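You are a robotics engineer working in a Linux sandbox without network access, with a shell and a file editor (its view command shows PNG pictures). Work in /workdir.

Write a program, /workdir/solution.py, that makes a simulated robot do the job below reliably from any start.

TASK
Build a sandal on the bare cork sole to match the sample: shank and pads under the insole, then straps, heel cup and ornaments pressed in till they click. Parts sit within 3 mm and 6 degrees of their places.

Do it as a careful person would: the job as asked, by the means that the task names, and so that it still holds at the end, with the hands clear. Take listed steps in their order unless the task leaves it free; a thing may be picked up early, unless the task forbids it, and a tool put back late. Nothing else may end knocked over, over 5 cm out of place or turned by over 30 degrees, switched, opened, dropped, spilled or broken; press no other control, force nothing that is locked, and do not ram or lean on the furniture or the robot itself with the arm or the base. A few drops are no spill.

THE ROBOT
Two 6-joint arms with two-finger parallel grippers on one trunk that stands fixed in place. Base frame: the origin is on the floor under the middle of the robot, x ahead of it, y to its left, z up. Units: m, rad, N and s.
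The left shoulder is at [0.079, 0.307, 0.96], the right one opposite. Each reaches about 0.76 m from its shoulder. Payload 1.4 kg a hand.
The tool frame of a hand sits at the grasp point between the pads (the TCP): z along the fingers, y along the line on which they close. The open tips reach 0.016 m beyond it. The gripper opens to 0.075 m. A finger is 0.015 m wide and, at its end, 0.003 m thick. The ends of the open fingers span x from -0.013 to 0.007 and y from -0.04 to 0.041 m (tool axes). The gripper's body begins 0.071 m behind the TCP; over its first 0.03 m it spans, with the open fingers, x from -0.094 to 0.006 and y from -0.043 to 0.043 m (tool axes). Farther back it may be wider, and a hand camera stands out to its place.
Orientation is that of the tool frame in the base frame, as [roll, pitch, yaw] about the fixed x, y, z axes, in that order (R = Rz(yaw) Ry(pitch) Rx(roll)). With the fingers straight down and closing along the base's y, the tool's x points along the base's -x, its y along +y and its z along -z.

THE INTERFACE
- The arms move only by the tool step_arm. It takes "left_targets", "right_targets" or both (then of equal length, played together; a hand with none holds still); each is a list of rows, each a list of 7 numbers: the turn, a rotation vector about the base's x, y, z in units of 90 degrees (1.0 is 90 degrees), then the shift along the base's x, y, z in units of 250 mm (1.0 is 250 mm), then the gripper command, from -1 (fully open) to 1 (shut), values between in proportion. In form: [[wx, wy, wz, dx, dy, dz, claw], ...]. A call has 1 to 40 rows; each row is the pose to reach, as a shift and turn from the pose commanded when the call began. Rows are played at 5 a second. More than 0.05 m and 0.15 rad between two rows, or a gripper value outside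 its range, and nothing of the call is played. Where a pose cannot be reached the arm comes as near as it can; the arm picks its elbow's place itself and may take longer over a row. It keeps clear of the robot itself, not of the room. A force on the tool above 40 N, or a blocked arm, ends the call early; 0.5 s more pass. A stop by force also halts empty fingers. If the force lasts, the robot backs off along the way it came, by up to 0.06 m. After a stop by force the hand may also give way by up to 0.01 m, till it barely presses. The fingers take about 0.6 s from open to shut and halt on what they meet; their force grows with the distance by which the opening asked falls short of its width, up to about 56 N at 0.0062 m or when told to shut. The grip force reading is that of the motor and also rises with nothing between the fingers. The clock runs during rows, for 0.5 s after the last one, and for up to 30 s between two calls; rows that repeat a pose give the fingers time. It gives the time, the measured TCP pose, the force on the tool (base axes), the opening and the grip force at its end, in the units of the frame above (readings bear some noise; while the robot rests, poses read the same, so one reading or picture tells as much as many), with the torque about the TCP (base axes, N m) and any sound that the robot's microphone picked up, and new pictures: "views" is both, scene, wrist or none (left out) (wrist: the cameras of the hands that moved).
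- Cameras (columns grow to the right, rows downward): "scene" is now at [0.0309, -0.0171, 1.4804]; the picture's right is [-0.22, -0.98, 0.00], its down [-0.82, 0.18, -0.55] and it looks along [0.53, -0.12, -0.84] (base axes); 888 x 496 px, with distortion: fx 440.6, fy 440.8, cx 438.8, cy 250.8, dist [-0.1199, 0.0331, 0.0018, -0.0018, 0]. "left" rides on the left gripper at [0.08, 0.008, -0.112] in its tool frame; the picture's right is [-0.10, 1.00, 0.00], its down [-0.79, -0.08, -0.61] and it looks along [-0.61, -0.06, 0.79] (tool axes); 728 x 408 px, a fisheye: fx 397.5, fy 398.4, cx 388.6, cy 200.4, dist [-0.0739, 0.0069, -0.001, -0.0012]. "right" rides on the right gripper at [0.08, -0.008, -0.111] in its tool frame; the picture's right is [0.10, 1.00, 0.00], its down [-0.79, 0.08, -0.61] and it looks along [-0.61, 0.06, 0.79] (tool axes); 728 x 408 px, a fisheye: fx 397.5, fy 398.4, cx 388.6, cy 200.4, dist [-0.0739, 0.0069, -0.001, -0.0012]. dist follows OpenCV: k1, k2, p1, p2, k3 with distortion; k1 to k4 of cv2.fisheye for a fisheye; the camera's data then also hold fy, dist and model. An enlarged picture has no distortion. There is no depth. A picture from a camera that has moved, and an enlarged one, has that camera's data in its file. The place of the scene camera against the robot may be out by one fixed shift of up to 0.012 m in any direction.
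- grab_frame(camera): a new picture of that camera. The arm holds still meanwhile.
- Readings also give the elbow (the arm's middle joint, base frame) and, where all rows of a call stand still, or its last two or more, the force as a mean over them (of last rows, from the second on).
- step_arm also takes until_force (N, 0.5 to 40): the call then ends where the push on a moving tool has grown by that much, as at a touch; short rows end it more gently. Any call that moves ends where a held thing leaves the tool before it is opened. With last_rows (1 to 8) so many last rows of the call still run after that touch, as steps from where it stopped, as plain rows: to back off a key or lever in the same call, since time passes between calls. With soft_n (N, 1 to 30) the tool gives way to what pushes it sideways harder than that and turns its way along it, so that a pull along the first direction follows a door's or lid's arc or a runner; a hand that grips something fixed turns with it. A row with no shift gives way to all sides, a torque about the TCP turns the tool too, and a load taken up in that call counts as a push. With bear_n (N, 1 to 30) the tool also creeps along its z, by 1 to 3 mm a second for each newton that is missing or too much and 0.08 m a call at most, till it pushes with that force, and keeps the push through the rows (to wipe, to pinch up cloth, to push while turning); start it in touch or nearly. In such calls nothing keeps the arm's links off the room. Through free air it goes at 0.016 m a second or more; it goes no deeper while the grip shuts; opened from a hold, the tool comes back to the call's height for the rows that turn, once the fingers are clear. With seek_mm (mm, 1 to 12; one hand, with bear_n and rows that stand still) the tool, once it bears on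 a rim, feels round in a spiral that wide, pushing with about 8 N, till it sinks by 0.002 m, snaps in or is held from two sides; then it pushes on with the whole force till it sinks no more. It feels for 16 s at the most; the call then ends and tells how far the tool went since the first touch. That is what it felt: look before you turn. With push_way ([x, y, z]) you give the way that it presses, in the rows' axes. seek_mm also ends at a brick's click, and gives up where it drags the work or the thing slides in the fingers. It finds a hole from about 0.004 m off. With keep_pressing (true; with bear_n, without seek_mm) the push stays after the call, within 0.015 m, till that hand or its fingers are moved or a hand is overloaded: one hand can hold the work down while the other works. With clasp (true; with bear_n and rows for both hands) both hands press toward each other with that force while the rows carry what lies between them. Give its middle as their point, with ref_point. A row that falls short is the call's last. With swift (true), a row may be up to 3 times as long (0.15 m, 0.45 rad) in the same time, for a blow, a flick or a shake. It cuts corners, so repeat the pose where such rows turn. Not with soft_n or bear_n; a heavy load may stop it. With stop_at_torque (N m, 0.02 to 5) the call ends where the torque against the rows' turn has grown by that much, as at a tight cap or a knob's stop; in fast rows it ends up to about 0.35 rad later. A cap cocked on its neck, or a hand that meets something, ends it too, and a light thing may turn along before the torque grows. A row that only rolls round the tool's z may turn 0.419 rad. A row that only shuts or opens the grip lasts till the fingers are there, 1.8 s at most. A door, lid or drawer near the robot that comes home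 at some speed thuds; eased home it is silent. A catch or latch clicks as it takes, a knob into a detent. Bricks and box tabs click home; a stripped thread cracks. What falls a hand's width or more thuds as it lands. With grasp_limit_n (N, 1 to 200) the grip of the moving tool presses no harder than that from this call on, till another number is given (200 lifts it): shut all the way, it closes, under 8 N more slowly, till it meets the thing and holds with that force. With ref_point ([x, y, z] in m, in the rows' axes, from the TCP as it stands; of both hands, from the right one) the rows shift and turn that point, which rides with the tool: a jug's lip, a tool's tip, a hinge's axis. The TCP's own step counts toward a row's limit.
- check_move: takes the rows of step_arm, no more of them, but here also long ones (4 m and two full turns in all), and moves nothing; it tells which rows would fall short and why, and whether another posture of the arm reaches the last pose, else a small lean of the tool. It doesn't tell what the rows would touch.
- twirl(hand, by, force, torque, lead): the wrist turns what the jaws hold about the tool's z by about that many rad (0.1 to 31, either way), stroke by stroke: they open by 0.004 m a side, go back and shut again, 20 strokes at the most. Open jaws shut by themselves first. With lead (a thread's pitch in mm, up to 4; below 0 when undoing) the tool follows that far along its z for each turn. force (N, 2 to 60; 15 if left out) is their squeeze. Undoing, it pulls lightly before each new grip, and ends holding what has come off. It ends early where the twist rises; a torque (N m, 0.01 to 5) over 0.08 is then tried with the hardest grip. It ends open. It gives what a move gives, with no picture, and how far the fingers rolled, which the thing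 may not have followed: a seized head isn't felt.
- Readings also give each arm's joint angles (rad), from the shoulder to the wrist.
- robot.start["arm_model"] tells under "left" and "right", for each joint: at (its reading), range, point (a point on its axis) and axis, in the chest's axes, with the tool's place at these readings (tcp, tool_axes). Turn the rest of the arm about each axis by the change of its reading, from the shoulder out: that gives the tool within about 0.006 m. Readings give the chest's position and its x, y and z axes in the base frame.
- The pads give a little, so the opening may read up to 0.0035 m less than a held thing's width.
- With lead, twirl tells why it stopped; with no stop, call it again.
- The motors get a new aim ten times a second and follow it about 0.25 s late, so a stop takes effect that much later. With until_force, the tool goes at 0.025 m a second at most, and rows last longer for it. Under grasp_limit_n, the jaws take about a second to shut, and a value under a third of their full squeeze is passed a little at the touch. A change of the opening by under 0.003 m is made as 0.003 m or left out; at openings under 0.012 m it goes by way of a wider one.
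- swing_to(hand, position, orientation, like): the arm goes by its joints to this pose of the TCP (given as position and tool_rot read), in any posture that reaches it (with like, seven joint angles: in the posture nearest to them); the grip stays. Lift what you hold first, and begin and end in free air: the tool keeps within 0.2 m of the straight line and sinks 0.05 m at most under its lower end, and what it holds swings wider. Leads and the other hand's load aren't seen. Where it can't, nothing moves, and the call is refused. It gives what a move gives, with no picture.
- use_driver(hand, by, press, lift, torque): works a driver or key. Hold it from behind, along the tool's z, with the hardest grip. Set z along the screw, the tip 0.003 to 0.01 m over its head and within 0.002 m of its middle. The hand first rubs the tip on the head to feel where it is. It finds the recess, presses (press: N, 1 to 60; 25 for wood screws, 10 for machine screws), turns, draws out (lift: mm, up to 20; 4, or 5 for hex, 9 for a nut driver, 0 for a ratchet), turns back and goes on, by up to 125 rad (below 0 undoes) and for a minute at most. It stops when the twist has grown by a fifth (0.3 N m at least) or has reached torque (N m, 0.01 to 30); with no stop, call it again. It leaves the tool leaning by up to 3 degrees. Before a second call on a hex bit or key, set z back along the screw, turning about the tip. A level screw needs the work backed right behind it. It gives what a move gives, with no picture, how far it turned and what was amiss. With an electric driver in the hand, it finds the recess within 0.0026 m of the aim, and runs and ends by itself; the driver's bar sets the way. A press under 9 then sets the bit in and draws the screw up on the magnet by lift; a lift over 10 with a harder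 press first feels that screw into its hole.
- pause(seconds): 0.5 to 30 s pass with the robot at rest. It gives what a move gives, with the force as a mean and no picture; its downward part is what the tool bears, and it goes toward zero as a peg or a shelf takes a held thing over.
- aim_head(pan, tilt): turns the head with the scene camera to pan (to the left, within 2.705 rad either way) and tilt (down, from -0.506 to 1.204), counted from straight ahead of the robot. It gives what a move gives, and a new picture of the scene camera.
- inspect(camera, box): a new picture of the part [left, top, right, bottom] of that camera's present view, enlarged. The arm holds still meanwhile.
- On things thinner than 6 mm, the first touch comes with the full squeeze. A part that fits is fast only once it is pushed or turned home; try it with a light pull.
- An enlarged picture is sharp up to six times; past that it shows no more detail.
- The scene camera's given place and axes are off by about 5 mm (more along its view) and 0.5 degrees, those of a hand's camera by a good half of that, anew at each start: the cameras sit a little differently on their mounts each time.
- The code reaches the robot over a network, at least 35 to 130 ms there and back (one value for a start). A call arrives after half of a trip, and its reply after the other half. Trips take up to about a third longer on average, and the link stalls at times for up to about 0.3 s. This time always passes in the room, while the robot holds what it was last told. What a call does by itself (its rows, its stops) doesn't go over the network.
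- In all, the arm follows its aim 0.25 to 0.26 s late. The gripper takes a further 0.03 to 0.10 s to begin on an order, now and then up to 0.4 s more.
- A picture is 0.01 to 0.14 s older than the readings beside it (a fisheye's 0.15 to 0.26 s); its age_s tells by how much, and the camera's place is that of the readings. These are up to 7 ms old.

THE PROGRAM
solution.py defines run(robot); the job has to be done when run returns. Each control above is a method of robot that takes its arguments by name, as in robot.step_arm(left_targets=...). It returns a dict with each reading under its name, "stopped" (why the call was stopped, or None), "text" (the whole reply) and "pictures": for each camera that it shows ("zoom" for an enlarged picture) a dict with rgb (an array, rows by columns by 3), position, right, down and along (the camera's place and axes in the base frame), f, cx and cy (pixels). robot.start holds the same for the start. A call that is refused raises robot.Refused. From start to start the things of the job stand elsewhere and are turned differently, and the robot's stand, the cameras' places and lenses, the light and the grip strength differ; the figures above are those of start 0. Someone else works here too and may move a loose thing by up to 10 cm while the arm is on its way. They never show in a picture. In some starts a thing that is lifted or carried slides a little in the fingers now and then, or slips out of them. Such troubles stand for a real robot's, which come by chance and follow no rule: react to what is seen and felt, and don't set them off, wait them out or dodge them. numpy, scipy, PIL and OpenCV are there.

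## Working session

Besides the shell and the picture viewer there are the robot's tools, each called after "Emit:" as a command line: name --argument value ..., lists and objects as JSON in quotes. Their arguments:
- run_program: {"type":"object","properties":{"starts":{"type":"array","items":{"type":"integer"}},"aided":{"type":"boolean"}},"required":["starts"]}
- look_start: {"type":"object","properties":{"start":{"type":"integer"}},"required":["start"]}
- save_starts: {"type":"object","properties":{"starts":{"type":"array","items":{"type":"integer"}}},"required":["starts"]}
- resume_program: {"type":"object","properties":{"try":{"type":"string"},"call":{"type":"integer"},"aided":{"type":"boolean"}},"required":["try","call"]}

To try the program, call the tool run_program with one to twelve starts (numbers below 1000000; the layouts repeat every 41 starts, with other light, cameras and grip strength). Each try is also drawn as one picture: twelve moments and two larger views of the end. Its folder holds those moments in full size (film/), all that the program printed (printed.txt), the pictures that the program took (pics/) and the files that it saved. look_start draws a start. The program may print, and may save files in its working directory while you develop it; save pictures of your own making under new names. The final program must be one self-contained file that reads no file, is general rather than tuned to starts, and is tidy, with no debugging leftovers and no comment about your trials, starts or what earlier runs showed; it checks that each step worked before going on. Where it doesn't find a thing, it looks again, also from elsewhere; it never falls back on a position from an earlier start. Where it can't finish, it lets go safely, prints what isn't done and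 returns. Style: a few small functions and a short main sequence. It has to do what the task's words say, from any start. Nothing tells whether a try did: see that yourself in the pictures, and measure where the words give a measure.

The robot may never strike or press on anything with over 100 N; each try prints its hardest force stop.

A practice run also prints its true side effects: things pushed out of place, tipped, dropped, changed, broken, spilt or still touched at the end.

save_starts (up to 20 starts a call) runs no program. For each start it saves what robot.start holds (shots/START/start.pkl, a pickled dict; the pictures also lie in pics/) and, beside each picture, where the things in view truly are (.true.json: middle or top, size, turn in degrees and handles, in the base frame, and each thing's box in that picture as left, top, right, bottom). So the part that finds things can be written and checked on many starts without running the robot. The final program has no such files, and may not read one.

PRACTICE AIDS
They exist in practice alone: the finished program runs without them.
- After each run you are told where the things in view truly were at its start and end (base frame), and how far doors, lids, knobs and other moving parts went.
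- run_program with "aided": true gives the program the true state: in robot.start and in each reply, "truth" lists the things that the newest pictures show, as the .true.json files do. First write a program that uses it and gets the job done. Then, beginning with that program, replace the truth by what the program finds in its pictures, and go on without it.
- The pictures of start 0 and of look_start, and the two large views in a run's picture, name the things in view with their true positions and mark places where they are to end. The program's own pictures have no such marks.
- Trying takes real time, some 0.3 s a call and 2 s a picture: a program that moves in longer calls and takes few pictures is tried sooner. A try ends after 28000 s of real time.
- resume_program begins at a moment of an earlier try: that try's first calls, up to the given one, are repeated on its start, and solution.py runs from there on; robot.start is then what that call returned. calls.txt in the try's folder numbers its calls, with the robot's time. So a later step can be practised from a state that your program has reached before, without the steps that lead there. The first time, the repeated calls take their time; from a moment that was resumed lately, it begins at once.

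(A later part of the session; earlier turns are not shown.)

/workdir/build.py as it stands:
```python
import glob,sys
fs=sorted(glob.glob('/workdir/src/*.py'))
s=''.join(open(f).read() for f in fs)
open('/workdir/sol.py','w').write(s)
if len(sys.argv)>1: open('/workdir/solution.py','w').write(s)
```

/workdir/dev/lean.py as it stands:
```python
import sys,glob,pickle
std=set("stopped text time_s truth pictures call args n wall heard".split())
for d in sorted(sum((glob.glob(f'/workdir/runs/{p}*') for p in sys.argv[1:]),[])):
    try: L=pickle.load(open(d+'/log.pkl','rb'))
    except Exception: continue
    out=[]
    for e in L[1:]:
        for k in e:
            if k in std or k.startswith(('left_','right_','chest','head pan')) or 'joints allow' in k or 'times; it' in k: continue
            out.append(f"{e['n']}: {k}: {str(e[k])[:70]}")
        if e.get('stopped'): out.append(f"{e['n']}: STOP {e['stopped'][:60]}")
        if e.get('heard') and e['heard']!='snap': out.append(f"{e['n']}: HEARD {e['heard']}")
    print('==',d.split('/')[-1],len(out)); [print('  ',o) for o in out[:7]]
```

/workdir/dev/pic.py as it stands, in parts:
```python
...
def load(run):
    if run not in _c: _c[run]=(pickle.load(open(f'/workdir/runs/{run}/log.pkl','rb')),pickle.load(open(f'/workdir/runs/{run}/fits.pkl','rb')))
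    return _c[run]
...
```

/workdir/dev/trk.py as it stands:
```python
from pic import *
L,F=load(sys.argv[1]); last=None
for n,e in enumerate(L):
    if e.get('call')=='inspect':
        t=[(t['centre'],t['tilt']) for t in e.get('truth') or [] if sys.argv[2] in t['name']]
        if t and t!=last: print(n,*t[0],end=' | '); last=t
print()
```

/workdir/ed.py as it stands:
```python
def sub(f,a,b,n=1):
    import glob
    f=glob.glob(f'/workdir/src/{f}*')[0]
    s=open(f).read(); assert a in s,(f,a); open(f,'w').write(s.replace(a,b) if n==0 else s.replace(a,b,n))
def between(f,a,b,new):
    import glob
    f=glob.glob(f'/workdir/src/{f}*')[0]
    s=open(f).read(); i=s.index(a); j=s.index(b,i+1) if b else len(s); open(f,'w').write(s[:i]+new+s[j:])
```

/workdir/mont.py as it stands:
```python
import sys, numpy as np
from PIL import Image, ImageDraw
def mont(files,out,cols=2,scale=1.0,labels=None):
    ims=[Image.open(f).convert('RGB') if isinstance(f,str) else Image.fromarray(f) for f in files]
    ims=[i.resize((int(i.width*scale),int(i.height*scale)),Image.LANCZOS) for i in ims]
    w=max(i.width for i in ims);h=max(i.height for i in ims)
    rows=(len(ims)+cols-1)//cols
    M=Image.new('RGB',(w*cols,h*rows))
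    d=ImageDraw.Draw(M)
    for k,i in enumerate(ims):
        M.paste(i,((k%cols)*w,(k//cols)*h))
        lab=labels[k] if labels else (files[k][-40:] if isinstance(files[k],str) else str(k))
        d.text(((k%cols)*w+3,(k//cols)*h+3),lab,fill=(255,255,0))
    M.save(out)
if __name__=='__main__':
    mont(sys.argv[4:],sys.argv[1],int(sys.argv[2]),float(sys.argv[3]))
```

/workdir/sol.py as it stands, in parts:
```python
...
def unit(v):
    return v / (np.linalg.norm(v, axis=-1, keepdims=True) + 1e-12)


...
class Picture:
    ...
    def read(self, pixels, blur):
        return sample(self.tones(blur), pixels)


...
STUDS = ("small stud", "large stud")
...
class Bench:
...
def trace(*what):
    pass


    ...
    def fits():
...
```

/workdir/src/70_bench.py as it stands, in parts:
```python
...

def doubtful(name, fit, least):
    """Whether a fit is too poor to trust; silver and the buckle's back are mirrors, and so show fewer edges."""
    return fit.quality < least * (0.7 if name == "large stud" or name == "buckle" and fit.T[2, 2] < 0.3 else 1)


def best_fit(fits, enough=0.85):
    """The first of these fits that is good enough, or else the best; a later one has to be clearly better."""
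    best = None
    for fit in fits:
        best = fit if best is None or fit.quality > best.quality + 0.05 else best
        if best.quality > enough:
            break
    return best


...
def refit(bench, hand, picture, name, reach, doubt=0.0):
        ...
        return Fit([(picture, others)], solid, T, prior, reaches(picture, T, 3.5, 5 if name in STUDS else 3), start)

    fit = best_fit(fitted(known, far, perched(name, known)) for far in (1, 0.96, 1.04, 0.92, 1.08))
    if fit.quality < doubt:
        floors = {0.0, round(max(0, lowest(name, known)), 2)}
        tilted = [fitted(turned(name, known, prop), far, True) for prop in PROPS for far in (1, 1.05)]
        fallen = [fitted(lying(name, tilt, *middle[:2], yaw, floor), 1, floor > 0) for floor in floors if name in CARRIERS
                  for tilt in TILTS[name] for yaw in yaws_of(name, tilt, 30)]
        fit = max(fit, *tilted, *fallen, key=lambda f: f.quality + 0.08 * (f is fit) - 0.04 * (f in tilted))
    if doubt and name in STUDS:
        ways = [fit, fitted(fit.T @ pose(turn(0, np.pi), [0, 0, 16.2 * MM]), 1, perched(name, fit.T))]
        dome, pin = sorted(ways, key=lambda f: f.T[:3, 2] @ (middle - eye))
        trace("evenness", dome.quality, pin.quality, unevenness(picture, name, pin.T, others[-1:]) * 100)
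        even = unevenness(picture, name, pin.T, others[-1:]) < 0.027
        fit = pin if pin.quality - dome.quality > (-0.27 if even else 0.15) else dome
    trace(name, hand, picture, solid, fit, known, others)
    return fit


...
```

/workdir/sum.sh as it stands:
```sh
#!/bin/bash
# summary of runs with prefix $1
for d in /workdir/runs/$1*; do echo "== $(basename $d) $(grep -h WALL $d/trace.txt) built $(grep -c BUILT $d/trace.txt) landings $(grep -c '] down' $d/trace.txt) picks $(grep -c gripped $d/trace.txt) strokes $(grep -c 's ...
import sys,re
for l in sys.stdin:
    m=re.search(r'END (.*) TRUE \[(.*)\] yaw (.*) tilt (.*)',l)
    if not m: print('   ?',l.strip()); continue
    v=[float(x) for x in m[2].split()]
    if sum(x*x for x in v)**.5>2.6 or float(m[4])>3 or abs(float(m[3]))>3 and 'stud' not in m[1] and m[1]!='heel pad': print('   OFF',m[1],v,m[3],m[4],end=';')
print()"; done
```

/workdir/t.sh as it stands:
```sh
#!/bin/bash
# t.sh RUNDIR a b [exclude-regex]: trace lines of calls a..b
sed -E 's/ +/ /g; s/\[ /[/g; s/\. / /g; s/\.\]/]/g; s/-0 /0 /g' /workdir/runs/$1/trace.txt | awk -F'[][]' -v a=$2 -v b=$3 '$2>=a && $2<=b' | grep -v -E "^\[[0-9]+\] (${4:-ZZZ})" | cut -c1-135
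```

```bash
cd /workdir; grep -n "TROUBLE\|BUILT" runs/085_start143/trace.txt | cut -c1-90 | head -40; python3 dev/trk.py 085_start143 "large dome stud" | cut -c1-700; grep "large stud\|scan\|evenness" runs/085_start143/trace.txt | cut -c1-130 | sed -n 1,70p
```

```text
33:[88] BUILT shank TRUE [ 0.6 -0.9 -0.1] yaw -1.0 tilt 0
56:[114] BUILT heel pad TRUE [ 0.9  0.1 -0.6] yaw -88.0 tilt 0
83:[141] BUILT forefoot pad TRUE [-1.   0.8 -0.6] yaw 0.0 tilt 0
141:[191] TROUBLE the insole cannot be lined up
158:[233] TROUBLE the insole is not held as it should be
212:[294] BUILT insole TRUE [ 1.   0.  -0.1] yaw 0.0 tilt 0
258:[364] BUILT toe strap TRUE [ 0.4  0.4 -0.2] yaw 1.0 tilt 0
296:[409] BUILT wide strap TRUE [ 0.1  0.1 -0.1] yaw 0.0 tilt 0
341:[463] BUILT instep strap TRUE [ 0.7  0.2 -0.2] yaw -1.0 tilt 0
344:[467] TROUBLE the heel cup is not where it was
381:[516] BUILT heel cup TRUE [ 0.6  0.2 -0.1] yaw 0.0 tilt 0
421:[555] BUILT small stud TRUE [-0.2  0.7  0.4] yaw -4.0 tilt 0
483:[607] BUILT buckle TRUE [0.  0.1 1.1] yaw -1.0 tilt 0
500:[633] TROUBLE the large stud is not where it was
506:[646] TROUBLE the large stud is not where it was
512:[659] TROUBLE the large stud is not where it was
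518:[667] TROUBLE the large stud is not where it was
524:[673] TROUBLE the large stud is not where it was
530:[681] TROUBLE the large stud is not where it was
536:[689] TROUBLE the large stud is not where it was
542:[695] TROUBLE the large stud is not where it was
548:[703] TROUBLE the large stud is not where it was
562:[718] TROUBLE the hand does not get to the large stud
565:[721] TROUBLE no hand can get at the large stud
583:[745] TROUBLE the large stud is not where it was
656:[826] BUILT large stud TRUE [0.1 0.2 0.4] yaw -80.0 tilt 0
8 [0.44, 0.047, 0.747] 0 | 623 [0.441, 0.047, 0.774] 2 | 625 [0.385, 0.122, 0.771] 33 | 631 [0.384, 0.126, 0.747] 32 | 772 [0.383, 0.126, 0.773] 32 | 774 [0.387, 0.127, 0.765] 37 | 781 [0.387, 0.128, 0.747] 31 | 792 [0.388, 0.127, 0.774] 31 | 794 [0.543, 0.034, 0.851] 2 | 795 [0.543, 0.034, 0.852] 2 | 797 [0.542, 0.03, 0.851] 11 | 799 [0.541, 0.032, 0.847] 11 | 801 [0.541, 0.032, 0.848] 11 | 803 [0.542, 0.032, 0.85] 11 | 805 [0.543, 0.033, 0.849] 11 | 807 [0.542, 0.031, 0.85] 10 | 809 [0.543, 0.03, 0.849] 10 | 812 [0.544, 0.031, 0.845] 10 | 816 [0.544, 0.031, 0.843] 0 | 
[116] large stud l q 0.82 n 352 [-5.1  5.5 -1.4  0.1  0.  -0. ]
[201] large stud l q 0.00 n 0 [0. 0. 0. 0. 0. 0.]
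[201] scan [45.1 26.4 74. ] {'insole': array([489., 243., 758.])}
[243] scan [47.5 28.7 74. ] {'insole': array([477., 249., 741.])}
[299] large stud r q 0.98 n 423 [ 5.3 -5.  -0.1  0.  -0.  -0.1]
[340] large stud r q 0.96 n 374 [-0.7  1.8 -0.3 -0.1 -0.1  0.1]
[384] large stud r q 0.95 n 370 [-0.3 -5.3 -0.8 -0.1 -0.  -0. ]
[433] large stud l q 0.51 n 55 [ 3.   2.6  0.2  0.   0.  -0. ]
[470] scan [ 48.3 -39.7  74. ] {'heel cup': array([ 476., -452.,  763.])}
[491] large stud l q 0.72 n 310 [ 3.5  5.2  0.2  0.   0.  -0.1]
[521] evenness 0.9954476479514416 0.9742245522062036 10.262211252644459
[523] evenness 0.9185033316248078 0.9216035634743875 11.055390783561943
[612] evenness 0.8155505107832007 0.616746587974917 5.345739119569286
[612] large stud l q 0.82 n 367 [ 1.3 -3.9 -4.3  2.2  4.7  0.2]
[614] evenness 0.518904109589041 0.46581352833638023 4.496362620303258
[614] large stud l q 0.52 n 367 [ 2.3 -1.6 -0.8 -0.2 -0.9  0.2]
[617] felt large stud [ 1.6 -2.1  5.3] [-1.0, 0.9, 5.0]
[621] gripped large stud 20.9 22.000000130503928 28.6
[623] hold large stud l q 0.70 n 544 [-0.1 -0.6 -0.4 -4.3 -5.6 -0. ]
[625] hold large stud l q 0.33 n 587 [-2.3 -2.6  0.7  2.5 -1.9  0.5]
[631] evenness 0.566533409480297 0.41462495288352813 3.5803251215900556
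[631] large stud l q 0.57 n 365 [ 2.2  2.4 -0.8  0.7  0.4  0.1]
[633] evenness 0.22162804515745688 0.17932752179327524 2.741931302002559
[633] large stud l q 0.22 n 351 [ 0.8 -0.1 -1.6  0.6 -0.4 -0. ]
[633] TROUBLE the large stud is not where it was
[638] scan [38.2 12.3 74. ] {'large stud': array([392., 129., 747.])}
[643] evenness 0.9960017769880054 0.7735356888783496 6.04101200744553
[643] large stud l q 1.00 n 415 [ -11.6   -9.5   -3.     2.8   -0.5 -132.1]
[646] evenness 0.19366407650926482 0.14725568942436415 3.4950120866329732
[646] large stud l q 0.19 n 350 [-2.9  4.5  0.2  3.6  6.5 -4.2]
[646] TROUBLE the large stud is not where it was
[650] scan [38.5 12.  74. ] {'large stud': array([393., 130., 747.])}
[656] evenness 0.9981282171268132 0.8014145810663765 7.2138762121651325
[656] large stud l q 1.00 n 418 [ -13.5   -9.9   -1.4    6.5   -0.9 -177. ]
[659] evenness 0.3069821119446048 0.30791426215993406 2.7338061377952894
[659] large stud l q 0.31 n 365 [-4.4 -1.3 -0.4 -2.6 -0.3  1.2]
[659] TROUBLE the large stud is not where it was
[661] scan [38.3 12.2 74. ] {'large stud': array([384., 127., 748.])}
[664] evenness 0.9898757478140819 0.7734187349879904 6.308116383208697
[664] large stud l q 0.99 n 418 [  -3.2   -9.6   -2.5   -0.5    1.3 -161.1]
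[667] evenness 0.16800920598388955 0.17590361445783137 2.6694673183340996
[667] large stud l q 0.18 n 375 [   6.6    9.2   11.8 -149.7   93.4    9.2]
[667] TROUBLE the large stud is not where it was
[669] scan [38.4 12.  74. ] {'large stud': array([381., 125., 747.])}
[671] evenness 0.5468121769098221 0.37632717263075105 3.888965483225415
[671] large stud l q 0.55 n 373 [ 2.2  2.3  0.1 -0.5 -3.3  1.8]
[673] evenness 0.20638540478905357 0.17494407158836692 3.4475534828150405
[673] large stud l q 0.21 n 359 [-0.4 -1.5  0.4 -0.9  0.3 -0.1]
[673] TROUBLE the large stud is not where it was
[675] scan [38.1 12.5 74. ] {'large stud': array([385., 127., 747.])}
[678] evenness 0.9972739663789187 0.7762474012474013 7.014937966957517
[678] large stud l q 1.00 n 419 [  -5.1   -5.8   -1.4    6.2   -2.2 -173.9]
[681] evenness 0.2696500286861733 0.2299270072992701 3.4677147238929473
[681] large stud l q 0.27 n 357 [ 1.5 -1.6 -2.  -4.1 -0.8  2.4]
[681] TROUBLE the large stud is not where it was
[683] scan [38.3 12.2 74. ] {'large stud': array([385., 127., 747.])}
[686] evenness 0.9923388913925192 0.7704269899841855 6.293533851773436
[686] large stud l q 0.99 n 419 [  -4.2   -8.6   -2.5    1.     1.1 -154. ]
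[689] evenness 0.28629500580720096 0.13137453562985482 4.352924515735233
[689] large stud l q 0.29 n 354 [-9.3 -4.9 -0.2 -0.5 24.4  0.5]
[689] TROUBLE the large stud is not where it was
[691] scan [38.4 12.  74. ] {'large stud': array([383., 125., 747.])}
[693] evenness 0.5191873589164786 0.4269131556319863 4.894015988357983
[693] large stud l q 0.52 n 368 [-0.5  3.3 -0.1  1.7  0.9 -0.8]
[695] evenness 0.20351302241066022 0.17657419638925587 4.525270063347553
[695] large stud l q 0.20 n 346 [-0.3 -3.3  1.8  1.5  2.1  0.1]
[695] TROUBLE the large stud is not where it was
[697] scan [38.  12.5 74. ] {'large stud': array([383., 127., 747.])}
[700] evenness 0.9752683154456369 0.7648210290827742 5.6227866877539485
[700] large stud l q 0.98 n 406 [   4.2  -11.1   -1.3    1.3   -1.6 -173.6]
```

```bash
cd /workdir/runs/085_start143; python3 ../../mont.py ../../v/m.png 4 0.45 f0612_large_stud.jpg f0614_large_stud.jpg f0625_hold_large_stud.jpg f0631_large_stud.jpg f0633_large_stud.jpg f0643_large_stud.jpg f0646_large_stud.jpg f0673_large_stud.jpg; cd ../..; ./t.sh 085_start143 704 826 "carrier|sole|sample" | cut -c1-130 | head -70
```

```text
[705] scan [38.8 12 74 ] {'large stud': array([385., 126., 747])}
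[708] evenness 0.9951241134751772 0.7955460155621145 7.170785888452537
[708] large stud l q 1.00 n 420 [-4.3 -7.6 -1.4 -8 1.4 162 ]
[710] evenness 0.7950897072710104 0.6220204313280363 6.75024020622409
[710] large stud l q 0.80 n 417 [0.7 -0.8 0.4 -4.2 -0.7 2.1]
[712] evenness 0.9110699397869384 0.7185017026106698 6.797013391088494
[712] large stud l q 0.91 n 422 [3 3.3 -2 -8.6 -35.8 -118.4]
[714] evenness 0.4691891891891892 0.34422198805760457 3.7263665863450868
[714] large stud l q 0.47 n 374 [-3.2 -5 2.6 20 35.5 143.2]
[716] evenness 0.8329101066531235 0.6674984404242048 4.893845454053265
[716] large stud l q 0.83 n 394 [7.1 8.8 -1.6 5.5 -17.1 -151.6]
[718] evenness 0.6857142857142858 0.5290540540540541 4.872426160054526
[718] large stud l q 0.69 n 386 [-5.8 -7.2 0.5 -4.9 15.1 151.7]
[718] TROUBLE the hand does not get to the large stud
[721] scan [38.5 12.1 74 ] {'large stud': array([743., 240., 747])}
[721] TROUBLE no hand can get at the large stud
[723] scan [69.5 24.1 74 ] {}
[725] scan [69.5 24.1 74 ] {}
[728] scan [69.5 24.1 74 ] {}
[731] scan [62.5 15.4 74 ] {}
[733] scan [62.5 33.8 74 ] {}
[737] stand r q 0.94 n 432 [3 -1 1.3 0.5 0 -0.2]
[737] sign r q 0.80 n 419 [0.2 -1.9 6.8 0 2.5 0.7]
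[737] scan [62.5 -3 74 ] {}
[739] scan [42.5 15.4 74 ] {'large stud': array([390., 128., 748])}
[743] evenness 0.7436037016875341 0.5531453362255966 3.0834853756922187
[743] large stud l q 0.74 n 379 [-5 -2.5 -1.4 -0.3 -1 0.7]
[745] evenness 0.3540723981900453 0.25406427221172034 2.6167729775209536
[745] large stud l q 0.25 n 386 [7.5 4.9 10.8 -125.4 128.1 -3.1]
[745] TROUBLE the large stud is not where it was
[749] scan [38.2 12.3 74 ] {'large stud': array([391., 131., 747])}
[754] evenness 0.998185941043084 0.7818719741796666 6.81570468390425
[754] large stud l q 1.00 n 423 [-9 -11.6 -0.9 -7.3 0.4 150.1]
[757] evenness 0.34785036292573984 0.2660786475560456 2.8801928708636995
[757] large stud l q 0.35 n 369 [0.1 -2.6 -2.7 -2.3 0.3 2.4]
[759] evenness 0.35083798882681566 0.28641141141141147 3.0353544524291993
[759] large stud l q 0.35 n 368 [1.9 0.8 -1.8 1 0.2 1.2]
[762] felt large stud [-0.9 -0.1 8 ] [-3.4, 3.0, 9.0]
[765] at grasp [-2.2 0.7 -0.1 1.9 6.8 1.9]
[766] at grasp [1 0 1.2 -0.2 -2.2 1 ]
[767] at grasp [-2.9 0.8 -1.1 1.1 5 -0.2]
[768] at grasp [-0.2 0 -0.8 0.3 2 -0.1]
[769] at grasp [-0.3 -0.1 -0.5 0.1 2.2 -0.2]
[770] gripped large stud 20.5 22.000000130503928 29.0
[772] hold large stud l q 0.29 n 593 [-3.5 -1.5 -1.7 -1.8 -5.8 2.2]
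[774] hold large stud l q 0.28 n 590 [-0.2 -0.3 0.1 -0.8 0.4 0.2]
[775] put down [-0.2 1.1 1.2 -2 3 -0.2]
[781] evenness 0.9741902834008097 0.7410540013012362 5.038523363860225
[781] large stud l q 0.97 n 392 [5.4 3.8 -0.4 -1.8 -3.6 2.3]
[783] evenness 0.8275375939849625 0.6372349695033401 6.740282239358701
[783] large stud l q 0.83 n 418 [-0.5 -1.4 -1.3 0.3 -0.7 -0.4]
[786] felt large stud [-0.1 -0.2 2.9] [-3.9, -0.2, 5.1]
[789] at grasp [-0.3 0.1 1 1.6 1.7 -0.1]
[790] gripped large stud 20.5 22.000000130503928 28.7
[792] hold large stud l q 0.95 n 599 [-1 -0.7 -0.8 0.1 3.3 -1.9]
[794] hold large stud l q 0.94 n 601 [2.2 1.8 -2.3 8.1 -9.4 0.5]
[795] hold large stud l q 0.92 n 604 [-0.2 -0.1 0.5 -0.1 0.2 -0.2]
[795] aim [-1.1 -4.8 -2.7 -8.1 8.6 -0.3] miss 5.2 tilt 9.3 TRUE [-0.9 3.2 4.8] yaw -82.0 tilt 2
[797] hold large stud l q 0.94 n 586 [0.2 0.2 -0.9 0.3 -0.4 0 ]
[797] aim [0.2 1.9 -1.9 0.7 0 0.3] miss 1.7 tilt 0.2 TRUE [-1.9 -0.8 3.8] yaw -82.0 tilt 11
[799] hold large stud l q 0.94 n 598 [0.1 0 -0.7 0.2 -0.3 0 ]
[799] aim [2 -1 1.9 -0.2 -0.2 0.3] miss 1.8 tilt 0.4 TRUE [-2.9 1.2 -0.2] yaw -82.0 tilt 11
[801] hold large stud l q 0.93 n 586 [0 0 -0.4 0.1 -0.2 0 ]
[801] aim [2 -1.2 1.3 -0.2 -0.2 0.2] miss 2.1 tilt 0.3 TRUE [-2.9 1.2 0.8] yaw -82.0 tilt 11
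[803] hold large stud l q 0.89 n 601 [0.1 0.1 -0.7 0.1 -0.1 0 ]
[803] aim [1.5 -0.9 -0.4 -0.1 0 0.2] miss 1.8 tilt 0.4 TRUE [-1.9 1.2 2.8] yaw -82.0 tilt 11
[805] hold large stud l q 0.93 n 597 [0.1 0 -0.6 0.2 -0.3 0 ]
[805] aim [0.5 -2.3 0.5 0.2 -0.5 0 ] miss 2.2 tilt 1.0 TRUE [-0.9 2.2 1.8] yaw -81.0 tilt 11
[807] hold large stud l q 0.93 n 585 [0.1 0.1 -0.6 0.2 -0.2 0 ]
[807] aim [1 -0.4 -1.1 -0.1 0.6 0 ] miss 1.3 tilt 0.7 TRUE [-1.9 0.2 2.8] yaw -82.0 tilt 10
```

View /workdir/v/m.png

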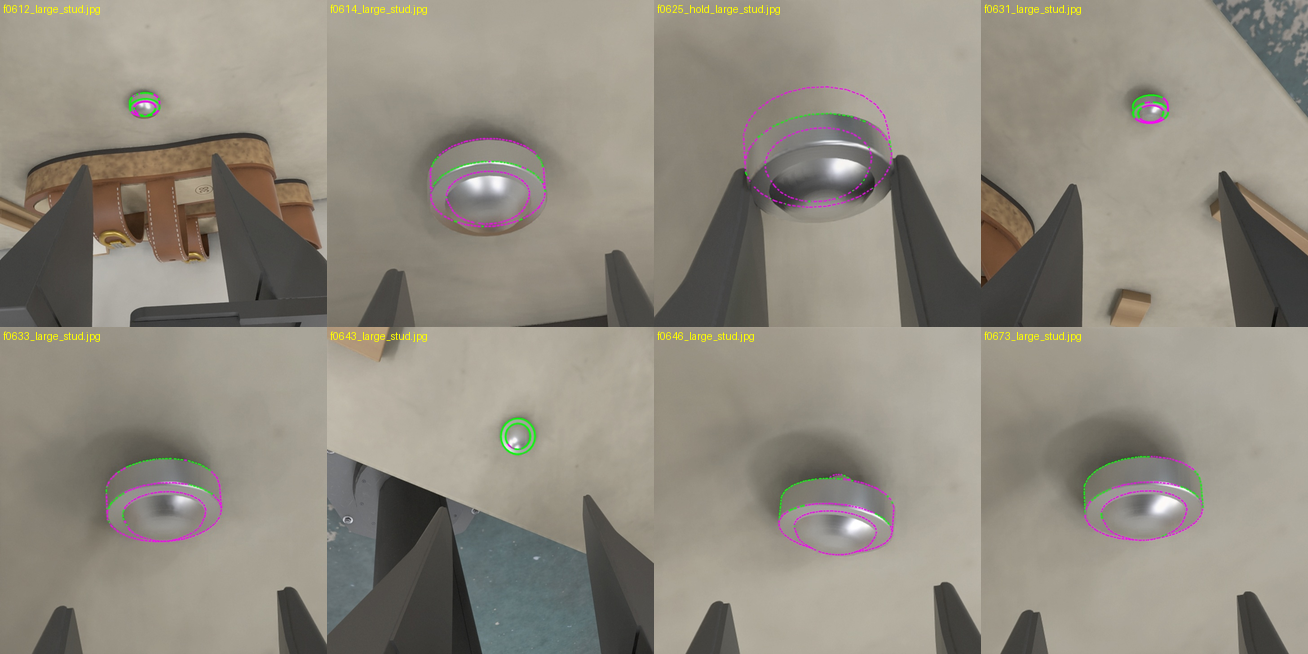

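```bash
cd /workdir; cat > dev/tsilver.py <<'EOF'
import sys,glob,pickle,re; sys.path[:0]=['/workdir','/workdir/dev']
import numpy as np
from sol import *
rows=[]
for d in sorted(glob.glob('/workdir/runs/07[5-9]*')+glob.glob('/workdir/runs/08*')):
    try: F=pickle.load(open(d+'/fits.pkl','rb'))
    except Exception: continue
    Q={(int(m[1]),m[2]):float(m[3]) for m in re.finditer(r'(?m)^\[(\d+)\] ((?:hold )?large stud) . q (\S+)',open(d+'/trace.txt').read())}
    for f in F:
        if (f[0],f[1]) in Q:
            ray=f[2]['T'][:3,3]-f[3][:3,3]
            if np.linalg.norm(ray)<0.2: rows.append((f[1]=='large stud',np.degrees(np.arccos(unit(ray)@f[3][:3,2])),Q[f[0],f[1]],'143' in d))
R=np.array(rows)
for k in (1,0):
  for a in range(0,180,10):
    s=R[(R[:,0]==k)&(R[:,1]>=a)&(R[:,1]<a+10)]
    if len(s): print('watch' if k else 'hold',a,len(s),np.percentile(s[:,2],[0,10,50]).round(2),int(s[:,3].sum()))
EOF
python3 dev/tsilver.py; ./t.sh 085_start143 141 294 "sole l|sole r|sample|hold insole|stud|strap" | cut -c1-140 | head -75
```

```text
watch 0 10 [0.83 0.88 0.94] 0
watch 10 13 [0.8  0.85 0.93] 3
watch 20 6 [0.83 0.88 0.95] 1
watch 30 14 [0.69 0.78 0.95] 1
watch 40 19 [0.47 0.68 0.96] 1
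watch 50 23 [0.21 0.25 0.82] 7
watch 60 9 [0.19 0.2  0.86] 3
watch 80 1 [0.29 0.29 0.29] 1
watch 110 1 [0.18 0.18 0.18] 1
watch 120 1 [0.25 0.25 0.25] 1
hold 0 75 [0.63 0.76 0.83] 9
hold 10 59 [0.6  0.68 0.75] 1
hold 20 10 [0.65 0.66 0.84] 0
hold 30 40 [0.8  0.84 0.89] 0
hold 40 89 [0.33 0.86 0.9 ] 1
hold 50 114 [0.28 0.8  0.92] 3
hold 60 111 [0.47 0.64 0.69] 0
[141] home 0.6273421235253297
[141] part forefoot pad l q 0.89 n 340 [-3.8 0.7 2.1 0.3 1.7 0 ]
[141] unseated 0.8407479856012542 TRUE [-1 0.8 -0.6] yaw 0.0 tilt 0
[141] BUILT forefoot pad TRUE [-1 0.8 -0.6] yaw 0.0 tilt 0
[141] CHECKPOINT forefoot pad t 279.5 wall 314
[144] insole l q 0.95 n 475 [-7.9 -2.9 1.7 0.4 0 0.1]
[146] insole l q 0.92 n 472 [1.7 -0.7 -2.3 0.3 -0.6 0.1]
[149] felt insole [-0.1 -0.8 -1.8] [-1.2, 0.1, 0.9]
[152] at grasp [-0.4 0.2 0.3 1.5 0.6 -1 ]
[153] gripped insole 63.1 64.07130789779622 16.9
[157] aim [0.5 -7 -9.1 -1.3 -0.5 -0.4] miss 9.0 tilt 2.0 TRUE [0 6 15] yaw 0.0 tilt 2
[159] aim [-2 -1.4 -2.5 -0.9 1.3 -0.4] miss 2.7 tilt 1.0 TRUE [3 1 8] yaw 0.0 tilt 1
[161] aim [1 -0.2 -2.8 0.2 -0.2 0.3] miss 2.4 tilt 0.3 TRUE [0 0 9] yaw -1.0 tilt 0
[163] aim [-1.3 0.4 -3.3 -0.1 0.6 -0.2] miss 0.6 tilt 0.4 TRUE [2 -1 9] yaw 0.0 tilt 0
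[165] down [-1.1 0 -0.1 -0.3 0.7 0 ] TRUE [0 -4 3] yaw 5.0 tilt 3
[168] aim [-0.5 3.7 0.6 -1.3 2.8 -5.1] miss 12.2 tilt 9.6 TRUE [1 -3 3] yaw 5.0 tilt 4
[170] aim [-0.4 0.2 -0.8 1 0.9 -0.3] miss 0.6 tilt 1.5 TRUE [1 0 7] yaw 0.0 tilt 3
[172] aim [2.4 -1 -0.7 -0.1 -0.4 0.3] miss 3.4 tilt 0.2 TRUE [-4 1 2] yaw -1.0 tilt 1
[174] aim [2.8 1 -2.1 0.5 0.2 0.4] miss 4.2 tilt 0.7 TRUE [-1 -2 10] yaw -1.0 tilt 2
[176] aim [1 0.5 -2.1 0.3 0.3 -0.1] miss 1.8 tilt 0.7 TRUE [-4 0 2] yaw 0.0 tilt 1
[178] aim [-4.3 -10.2 -11.7 -0.6 1.2 0.2] miss 11.4 tilt 5.5 TRUE [1 0 9] yaw -1.0 tilt 1
[180] aim [0.2 12.6 -9.4 1.5 2.9 0.3] miss 12.8 tilt 6.0 TRUE [1 -13 13] yaw -1.0 tilt 3
[182] aim [3.2 -0.2 -7.2 0.4 0.8 0.2] miss 5.9 tilt 1.5 TRUE [-1 -1 14] yaw -1.0 tilt 1
[184] aim [-2.7 0.7 -12.3 -0.5 1.3 -0.2] miss 1.3 tilt 0.9 TRUE [2 -1 14] yaw 0.0 tilt 1
[186] aim [1 1.5 -0.8 0.2 0.1 0.3] miss 2.4 tilt 0.7 TRUE [0 -2 5] yaw -1.0 tilt 1
[188] aim [1.6 0.5 -8.2 0.9 1.5 0.3] miss 4.7 tilt 1.6 TRUE [-1 -1 13] yaw -1.0 tilt 2
[190] aim [3.2 -1 -4.4 0.2 0.3 0.2] miss 5.0 tilt 1.0 TRUE [1 0 14] yaw 0.0 tilt 1
[191] TROUBLE the insole cannot be lined up
[201] large stud l q 0.00 n 0 [0 0 0 0 0 0]
[201] scan [45.1 26.4 74 ] {'insole': array([489., 243., 758])}
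[203] insole l q 0.99 n 487 [-1.4 0.5 0 -0.2 1 0 ]
[205] insole l q 0.96 n 477 [1.2 -0.8 -1.5 0.2 0.1 0 ]
[208] felt insole [1 -0.3 -1.2] [-1.3, 0.5, 1.8]
[211] at grasp [-0.9 0.3 -0.2 -0.2 5.1 0.7]
[212] gripped insole 62.7 64.49660418069843 17.2
[217] put down [-0.6 -1.5 -2.7 -3.3 -0.7 -8.7]
[222] insole l q 0.97 n 486 [-3 -3.8 1.1 0.5 0 -0.2]
[224] insole l q 0.93 n 463 [0.8 0.2 -1.9 0.1 -0.1 0.1]
[227] felt insole [1 0.4 -1.3] [-0.9, -1.2, 0.9]
[230] at grasp [-0.7 -0.2 -0.4 0.4 4.4 -0.9]
[231] gripped insole 56.199999999999996 63.02804034915738 15.8
[233] TROUBLE the insole is not held as it should be
[243] scan [47.5 28.7 74 ] {'insole': array([477., 249., 741])}
[246] insole l q 0.98 n 482 [-2.2 -2.9 0.4 0.2 0.2 -0.1]
[248] insole l q 0.96 n 491 [0.8 0.2 -1.4 0.2 0.2 0.1]
[251] felt insole [0.5 -0.2 -1.6] [-0.6, 0.2, 1.5]
[254] at grasp [-1.5 -0.5 -1 -4.1 4.6 -2.4]
[255] at grasp [0.6 0.4 -0.1 2.2 -1.1 1.1]
[256] gripped insole 57.4 63.82152402782575 16.8
[260] aim [-3.9 1.2 -15.8 -1.3 0.2 0 ] miss 0.8 tilt 2.1 TRUE [5 -1 19] yaw 0.0 tilt 2
[262] aim [1.1 0.9 -3.4 0.9 1.6 -0.2] miss 2.6 tilt 2.1 TRUE [-1 0 2] yaw 0.0 tilt 2
[264] aim [-1.4 0.1 -7.1 0.1 1.3 0.1] miss 1.1 tilt 0.7 TRUE [2 0 6] yaw 0.0 tilt 1
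[266] aim [-0.9 0 -4.4 -0.3 -0.2 0 ] miss 0.7 tilt 0.6 TRUE [3 0 3] yaw 0.0 tilt 1
[268] down [0.7 -0.2 1.1 0.1 0 -0.1] TRUE [1 0 0] yaw 0.0 tilt 0
[271] aim [-1.1 0.5 -1.2 -0.1 0.7 0.1] miss 1.1 tilt 0.4 TRUE [2 0 0] yaw 0.0 tilt 0
[273] aim [-1.2 1.1 -4.3 0.3 0.2 0.1] miss 0.9 tilt 0.2 TRUE [2 0 4] yaw 0.0 tilt 0
[275] aim [-1.7 -0.2 -5.5 -0.2 -0.3 0 ] miss 0.8 tilt 0.8 TRUE [2 1 5] yaw 0.0 tilt 0
[277] aim [-1.4 0.8 -0.9 0.2 0.8 0 ] miss 1.4 tilt 0.5 TRUE [2 0 0] yaw 0.0 tilt 0
[279] aim [-1.6 -0.5 -4.7 0.1 0.1 0 ] miss 1.0 tilt 0.6 TRUE [3 1 3] yaw 0.0 tilt 0
[281] down [1.7 0.5 1.2 -0.1 -0.1 0 ] TRUE [2 1 0] yaw 0.0 tilt 0
[284] aim [-1.4 -0.7 -1.4 0.1 -0.1 0 ] miss 1.4 tilt 0.7 TRUE [1 1 1] yaw 0.0 tilt 0
[286] aim [-2.1 -0.6 -0.7 -0.1 0.7 -0.1] miss 2.2 tilt 0.3 TRUE [2 1 0] yaw 0.0 tilt 0
[288] aim [-0.6 0.1 -2.5 0.3 -0.3 -0.1] miss 0.4 tilt 0.5 TRUE [0 0 2] yaw 0.0 tilt 0
[290] down [0.6 -0.6 0.8 -0.5 0.1 0.1] TRUE [1 0 -1] yaw 0.0 tilt 0
[294] part insole l q 0.96 n 477 [0.4 -0.9 1.7 -0.1 -0.5 0 ]
[294] unseated 1.64558386546936 TRUE [1 0 -0.1] yaw 0.0 tilt 0
[294] BUILT insole TRUE [1 0 -0.1] yaw 0.0 tilt 0
[294] CHECKPOINT insole t 556.9 wall 597
```

```bash
cd /workdir; ./t.sh 085_start143 157 190 "aim|xxx" | cut -c1-100 | head -40; cd runs/085_start143; python3 ../../mont.py ../../v/m.png 4 0.45 f0163_sole.jpg f0165_sole.jpg f0168_hold_insole.jpg f0174_sole.jpg f0174_hold_insole.jpg f0178_sole.jpg f0178_hold_insole.jpg f0233_hold_insole.jpg
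```

```text
[157] hold insole l q 0.94 n 746 [-0.1 0.1 0.4 0.4 -0.1 0 ]
[157] sole l q 0.94 n 143 [-2.6 -1.9 -2.7 -0.1 -0.3 -0.5]
[159] hold insole l q 0.98 n 734 [-0.1 -0.1 0 0.3 -0.3 0.1]
[159] sole l q 0.73 n 272 [-0.1 0.5 -0.2 -0.3 0.5 -0.1]
[161] hold insole l q 0.94 n 735 [0 0.1 0 -0.1 0 -0.1]
[161] sole l q 1.00 n 144 [1.7 0.9 0.2 0.2 -0.6 0.4]
[163] hold insole l q 0.95 n 734 [0 0 0.1 0.2 0 0 ]
[163] sole l q 0.84 n 237 [-1.2 -0.4 -0.3 -0.2 0.5 -0.2]
[165] sole l q 0.73 n 161 [-0.3 -0.9 0.2 0.2 -0.4 0.1]
[165] down [-1.1 0 -0.1 -0.3 0.7 0 ] TRUE [0 -4 3] yaw 5.0 tilt 3
[168] hold insole l q 0.98 n 569 [1 -3.8 -1.8 0.8 -3.7 5.3]
[168] sole l q 0.78 n 241 [0.6 1.5 -0.9 -0.7 -0.4 0.3]
[170] hold insole l q 0.95 n 574 [0 -0.1 0.1 0 0.3 0 ]
[170] sole l q 0.86 n 190 [-2.4 -0.8 -0.1 1 1.1 -0.4]
[172] hold insole l q 0.96 n 577 [0.1 0.5 -0.2 -0.4 0.2 0 ]
[172] sole l q 0.87 n 259 [-0.8 -1.6 -0.1 -0.6 -0.5 0.1]
[174] hold insole l q 0.94 n 588 [0 0.1 -0.2 -0.2 0 -0.1]
[174] sole l q 0.87 n 233 [3.4 -0.2 4.3 0.1 -0.4 0 ]
[176] hold insole l q 0.92 n 601 [0 -0.2 0 0 0.1 0 ]
[176] sole l q 0.92 n 169 [-3.6 1 -6 0.5 0.8 -0.1]
[178] hold insole l q 0.47 n 708 [4.1 7.8 11.9 0.6 1.9 -0.1]
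[178] sole l q 0.85 n 74 [5.8 -3.9 4.3 -0.4 0.4 0 ]
[180] hold insole l q 0.88 n 653 [-4 -7.7 -12.4 -1.3 -2.7 -0.1]
[180] sole l q 0.87 n 223 [-1.2 4 -1 -0.1 -0.8 0.1]
[182] hold insole l q 0.86 n 667 [0 -0.1 0.1 0 0 0 ]
[182] sole l q 0.82 n 194 [0 -0.1 1.5 0.2 -0.3 0 ]
[184] hold insole l q 0.92 n 584 [-0.1 0 0.3 0.8 0.2 0.1]
[184] sole l q 0.82 n 193 [-3.8 -0.8 -1.5 0 0.1 -0.2]
[186] hold insole l q 0.93 n 605 [0 -0.2 0.1 -0.2 0.1 0 ]
[186] sole l q 0.96 n 174 [-0.3 1 0.5 0.1 0 0.1]
[188] hold insole l q 0.87 n 638 [0.1 0.3 -0.4 -0.7 -0.4 -0.1]
[188] sole l q 0.98 n 144 [3.3 0.4 -0.9 0.1 0.1 0.1]
[190] hold insole l q 0.84 n 662 [0 0 -0.1 -0.1 0.1 0 ]
[190] sole l q 0.92 n 241 [3.5 -1.7 8.5 -0.4 -1.2 0.1]
```

View /workdir/v/m.png

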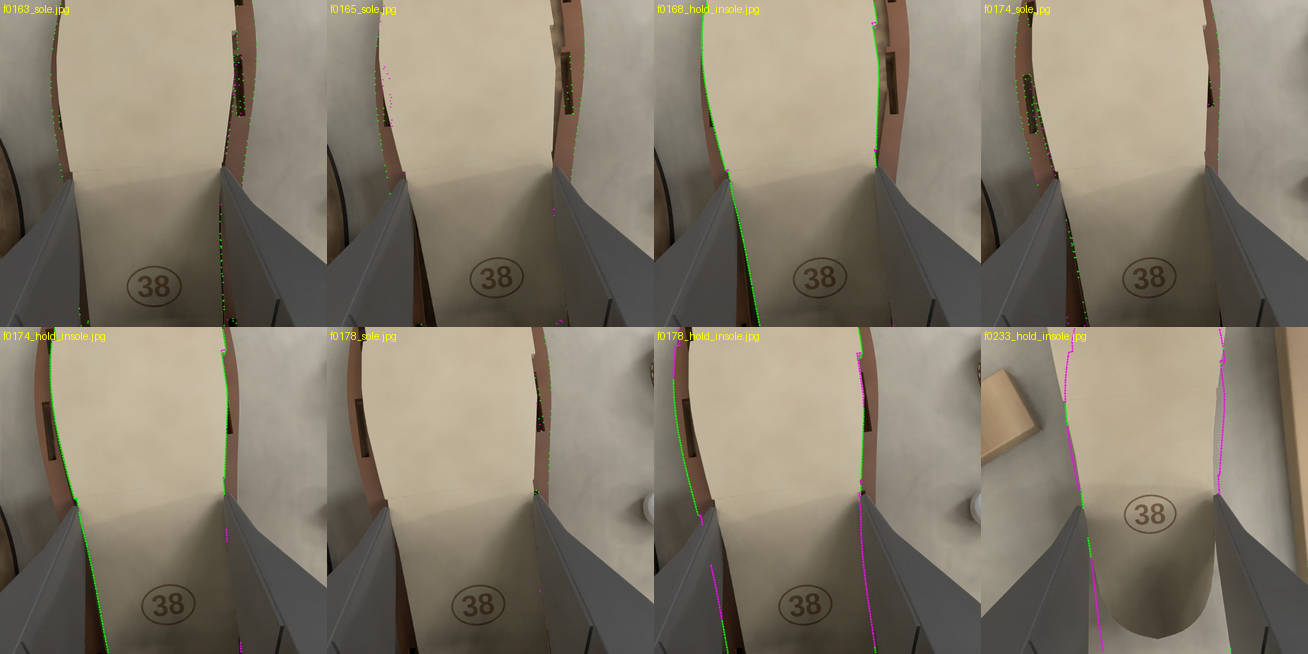

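```bash
cd /workdir; cat > /tmp/e.py <<'EOF'
import sys; sys.path.insert(0,'/workdir')
from ed import *
between('70','def doubtful','def best_fit','''def doubtful(hand, name, fit, least):
    """Whether a fit is too poor to trust. Silver and the buckle's back are mirrors, and may show hardly any edges."""
    mirror = name == "large stud" or name == "buckle" and fit.T[2, 2] < 0.3
    return fit.quality < least * (max(0.7 - 0.15 * len(hand.failed), 0.35) if mirror else 1)


''')
sub('70','doubtful(name, fit','doubtful(hand, name, fit',0)
sub('80','doubtful(name, fit','doubtful(hand, name, fit',0)
sub('85','doubtful(name, fit','doubtful(hand, name, fit',0)
sub('70','''        fit = max(fit, *tilted, *fallen, key=lambda f: f.quality + 0.08 * (f is fit) - 0.04 * (f in tilted))
    if doubt and name in STUDS:
''','''        rivals = [rival for rival in tilted + fallen if rival.quality > 0.35]
        fit = max([fit, *rivals], key=lambda f: f.quality + 0.08 * (f is fit) - 0.04 * (f in tilted))
    if doubt and name in STUDS and fit.quality > 0.4:
''')
EOF
python3 /tmp/e.py; python3 build.py; grep -n "TROUBLE" runs/085_start142/trace.txt;  python3 dev/trk.py 085_start142 "forefoot pad" | cut -c1-500; python3 dev/trk.py 085_start142 "toe strap" | cut -c1-500; python3 dev/lean.py 085 | grep -v "so far" | cut -c1-170; ./sum.sh 085 | grep "==" | cut -c1-120
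```

```text
79:[131] TROUBLE it slipped out of the fingers
87:[151] TROUBLE something is in the way of the fingers
141:[224] TROUBLE the arm is held up
7 [0.59, 0.414, 0.744] 0 | 137 [0.606, 0.422, 0.744] 0 | 168 [0.606, 0.423, 0.769] 0 | 172 [0.401, 0.159, 0.781] 16 | 174 [0.401, 0.157, 0.778] 17 | 176 [0.397, 0.159, 0.772] 16 | 180 [0.398, 0.159, 0.766] 0 | 261 [0.399, 0.159, 0.766] 0 | 
7 [0.271, 0.127, 0.749] 90 | 215 [0.272, 0.127, 0.773] 90 | 217 [0.285, 0.242, 0.772] 90 | 227 [0.283, 0.243, 0.749] 90 | 239 [0.286, 0.248, 0.775] 86 | 242 [0.403, 0.49, 0.784] 2 | 248 [0.405, 0.493, 0.758] 0 | 254 [0.406, 0.49, 0.783] 1 | 256 [0.399, 0.178, 0.804] 1 | 258 [0.402, 0.178, 0.796] 1 | 261 [0.401, 0.179, 0.788] 1 | 274 [0.401, 0.179, 0.782] 0 | 332 [0.401, 0.18, 0.782] 0 | 424 [0.401, 0.179, 0.782] 0 | 
== 085_start139 0
== 085_start141 0
== 085_start142 4
   130: stopped in row 3 (left hand): the held thing left the tool; the commanded pose is now the measured o
   130: STOP stopped in row 3 (left hand): the held thing left the tool; 
   222: left hand out of reach, approached as far as the arm can: row 12 (row 12: the arm would meet the robot's body; short by 0.004 m 
   229: left hand out of reach, approached as far as the arm can: row 4 (row 4: the arm would meet the robot's body; short by 0.016 m an
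== 085_start143 168
   194: stopped in row 12 (left hand): the held thing left the tool; the commanded pose is now the measured o
   194: STOP stopped in row 12 (left hand): the held thing left the tool;
   194: HEARD thud
   602: stopped in row 5 (right hand): the arm was blocked (hand on something outside); the commanded pose is
   602: STOP stopped in row 5 (right hand): the arm was blocked (hand on 
== 085_start144 0
== 085_start145 0
== 085_start146 0
== 085_start147 0
== 085_start139 [597] WALL 1257 MB 469 built 11 landings 17 picks 17 strokes 3
== 085_start141 [620] WALL 1311 MB 464 built 11 landings 13 picks 19 strokes 3
== 085_start142 [564] WALL 1219 MB 484 built 11 landings 11 picks 18 strokes 0
== 085_start143 [828] WALL 1825 MB 495 built 11 landings 15 picks 21 strokes 0
== 085_start144 [530] WALL 1194 MB 464 built 11 landings 11 picks 17 strokes 1
== 085_start145 [531] WALL 1159 MB 482 built 11 landings 12 picks 18 strokes 0
== 085_start146 [489] WALL 1110 MB 457 built 11 landings 13 picks 16 strokes 0
== 085_start147 [620] WALL 1474 MB 486 built 11 landings 21 picks 17 strokes 0
```

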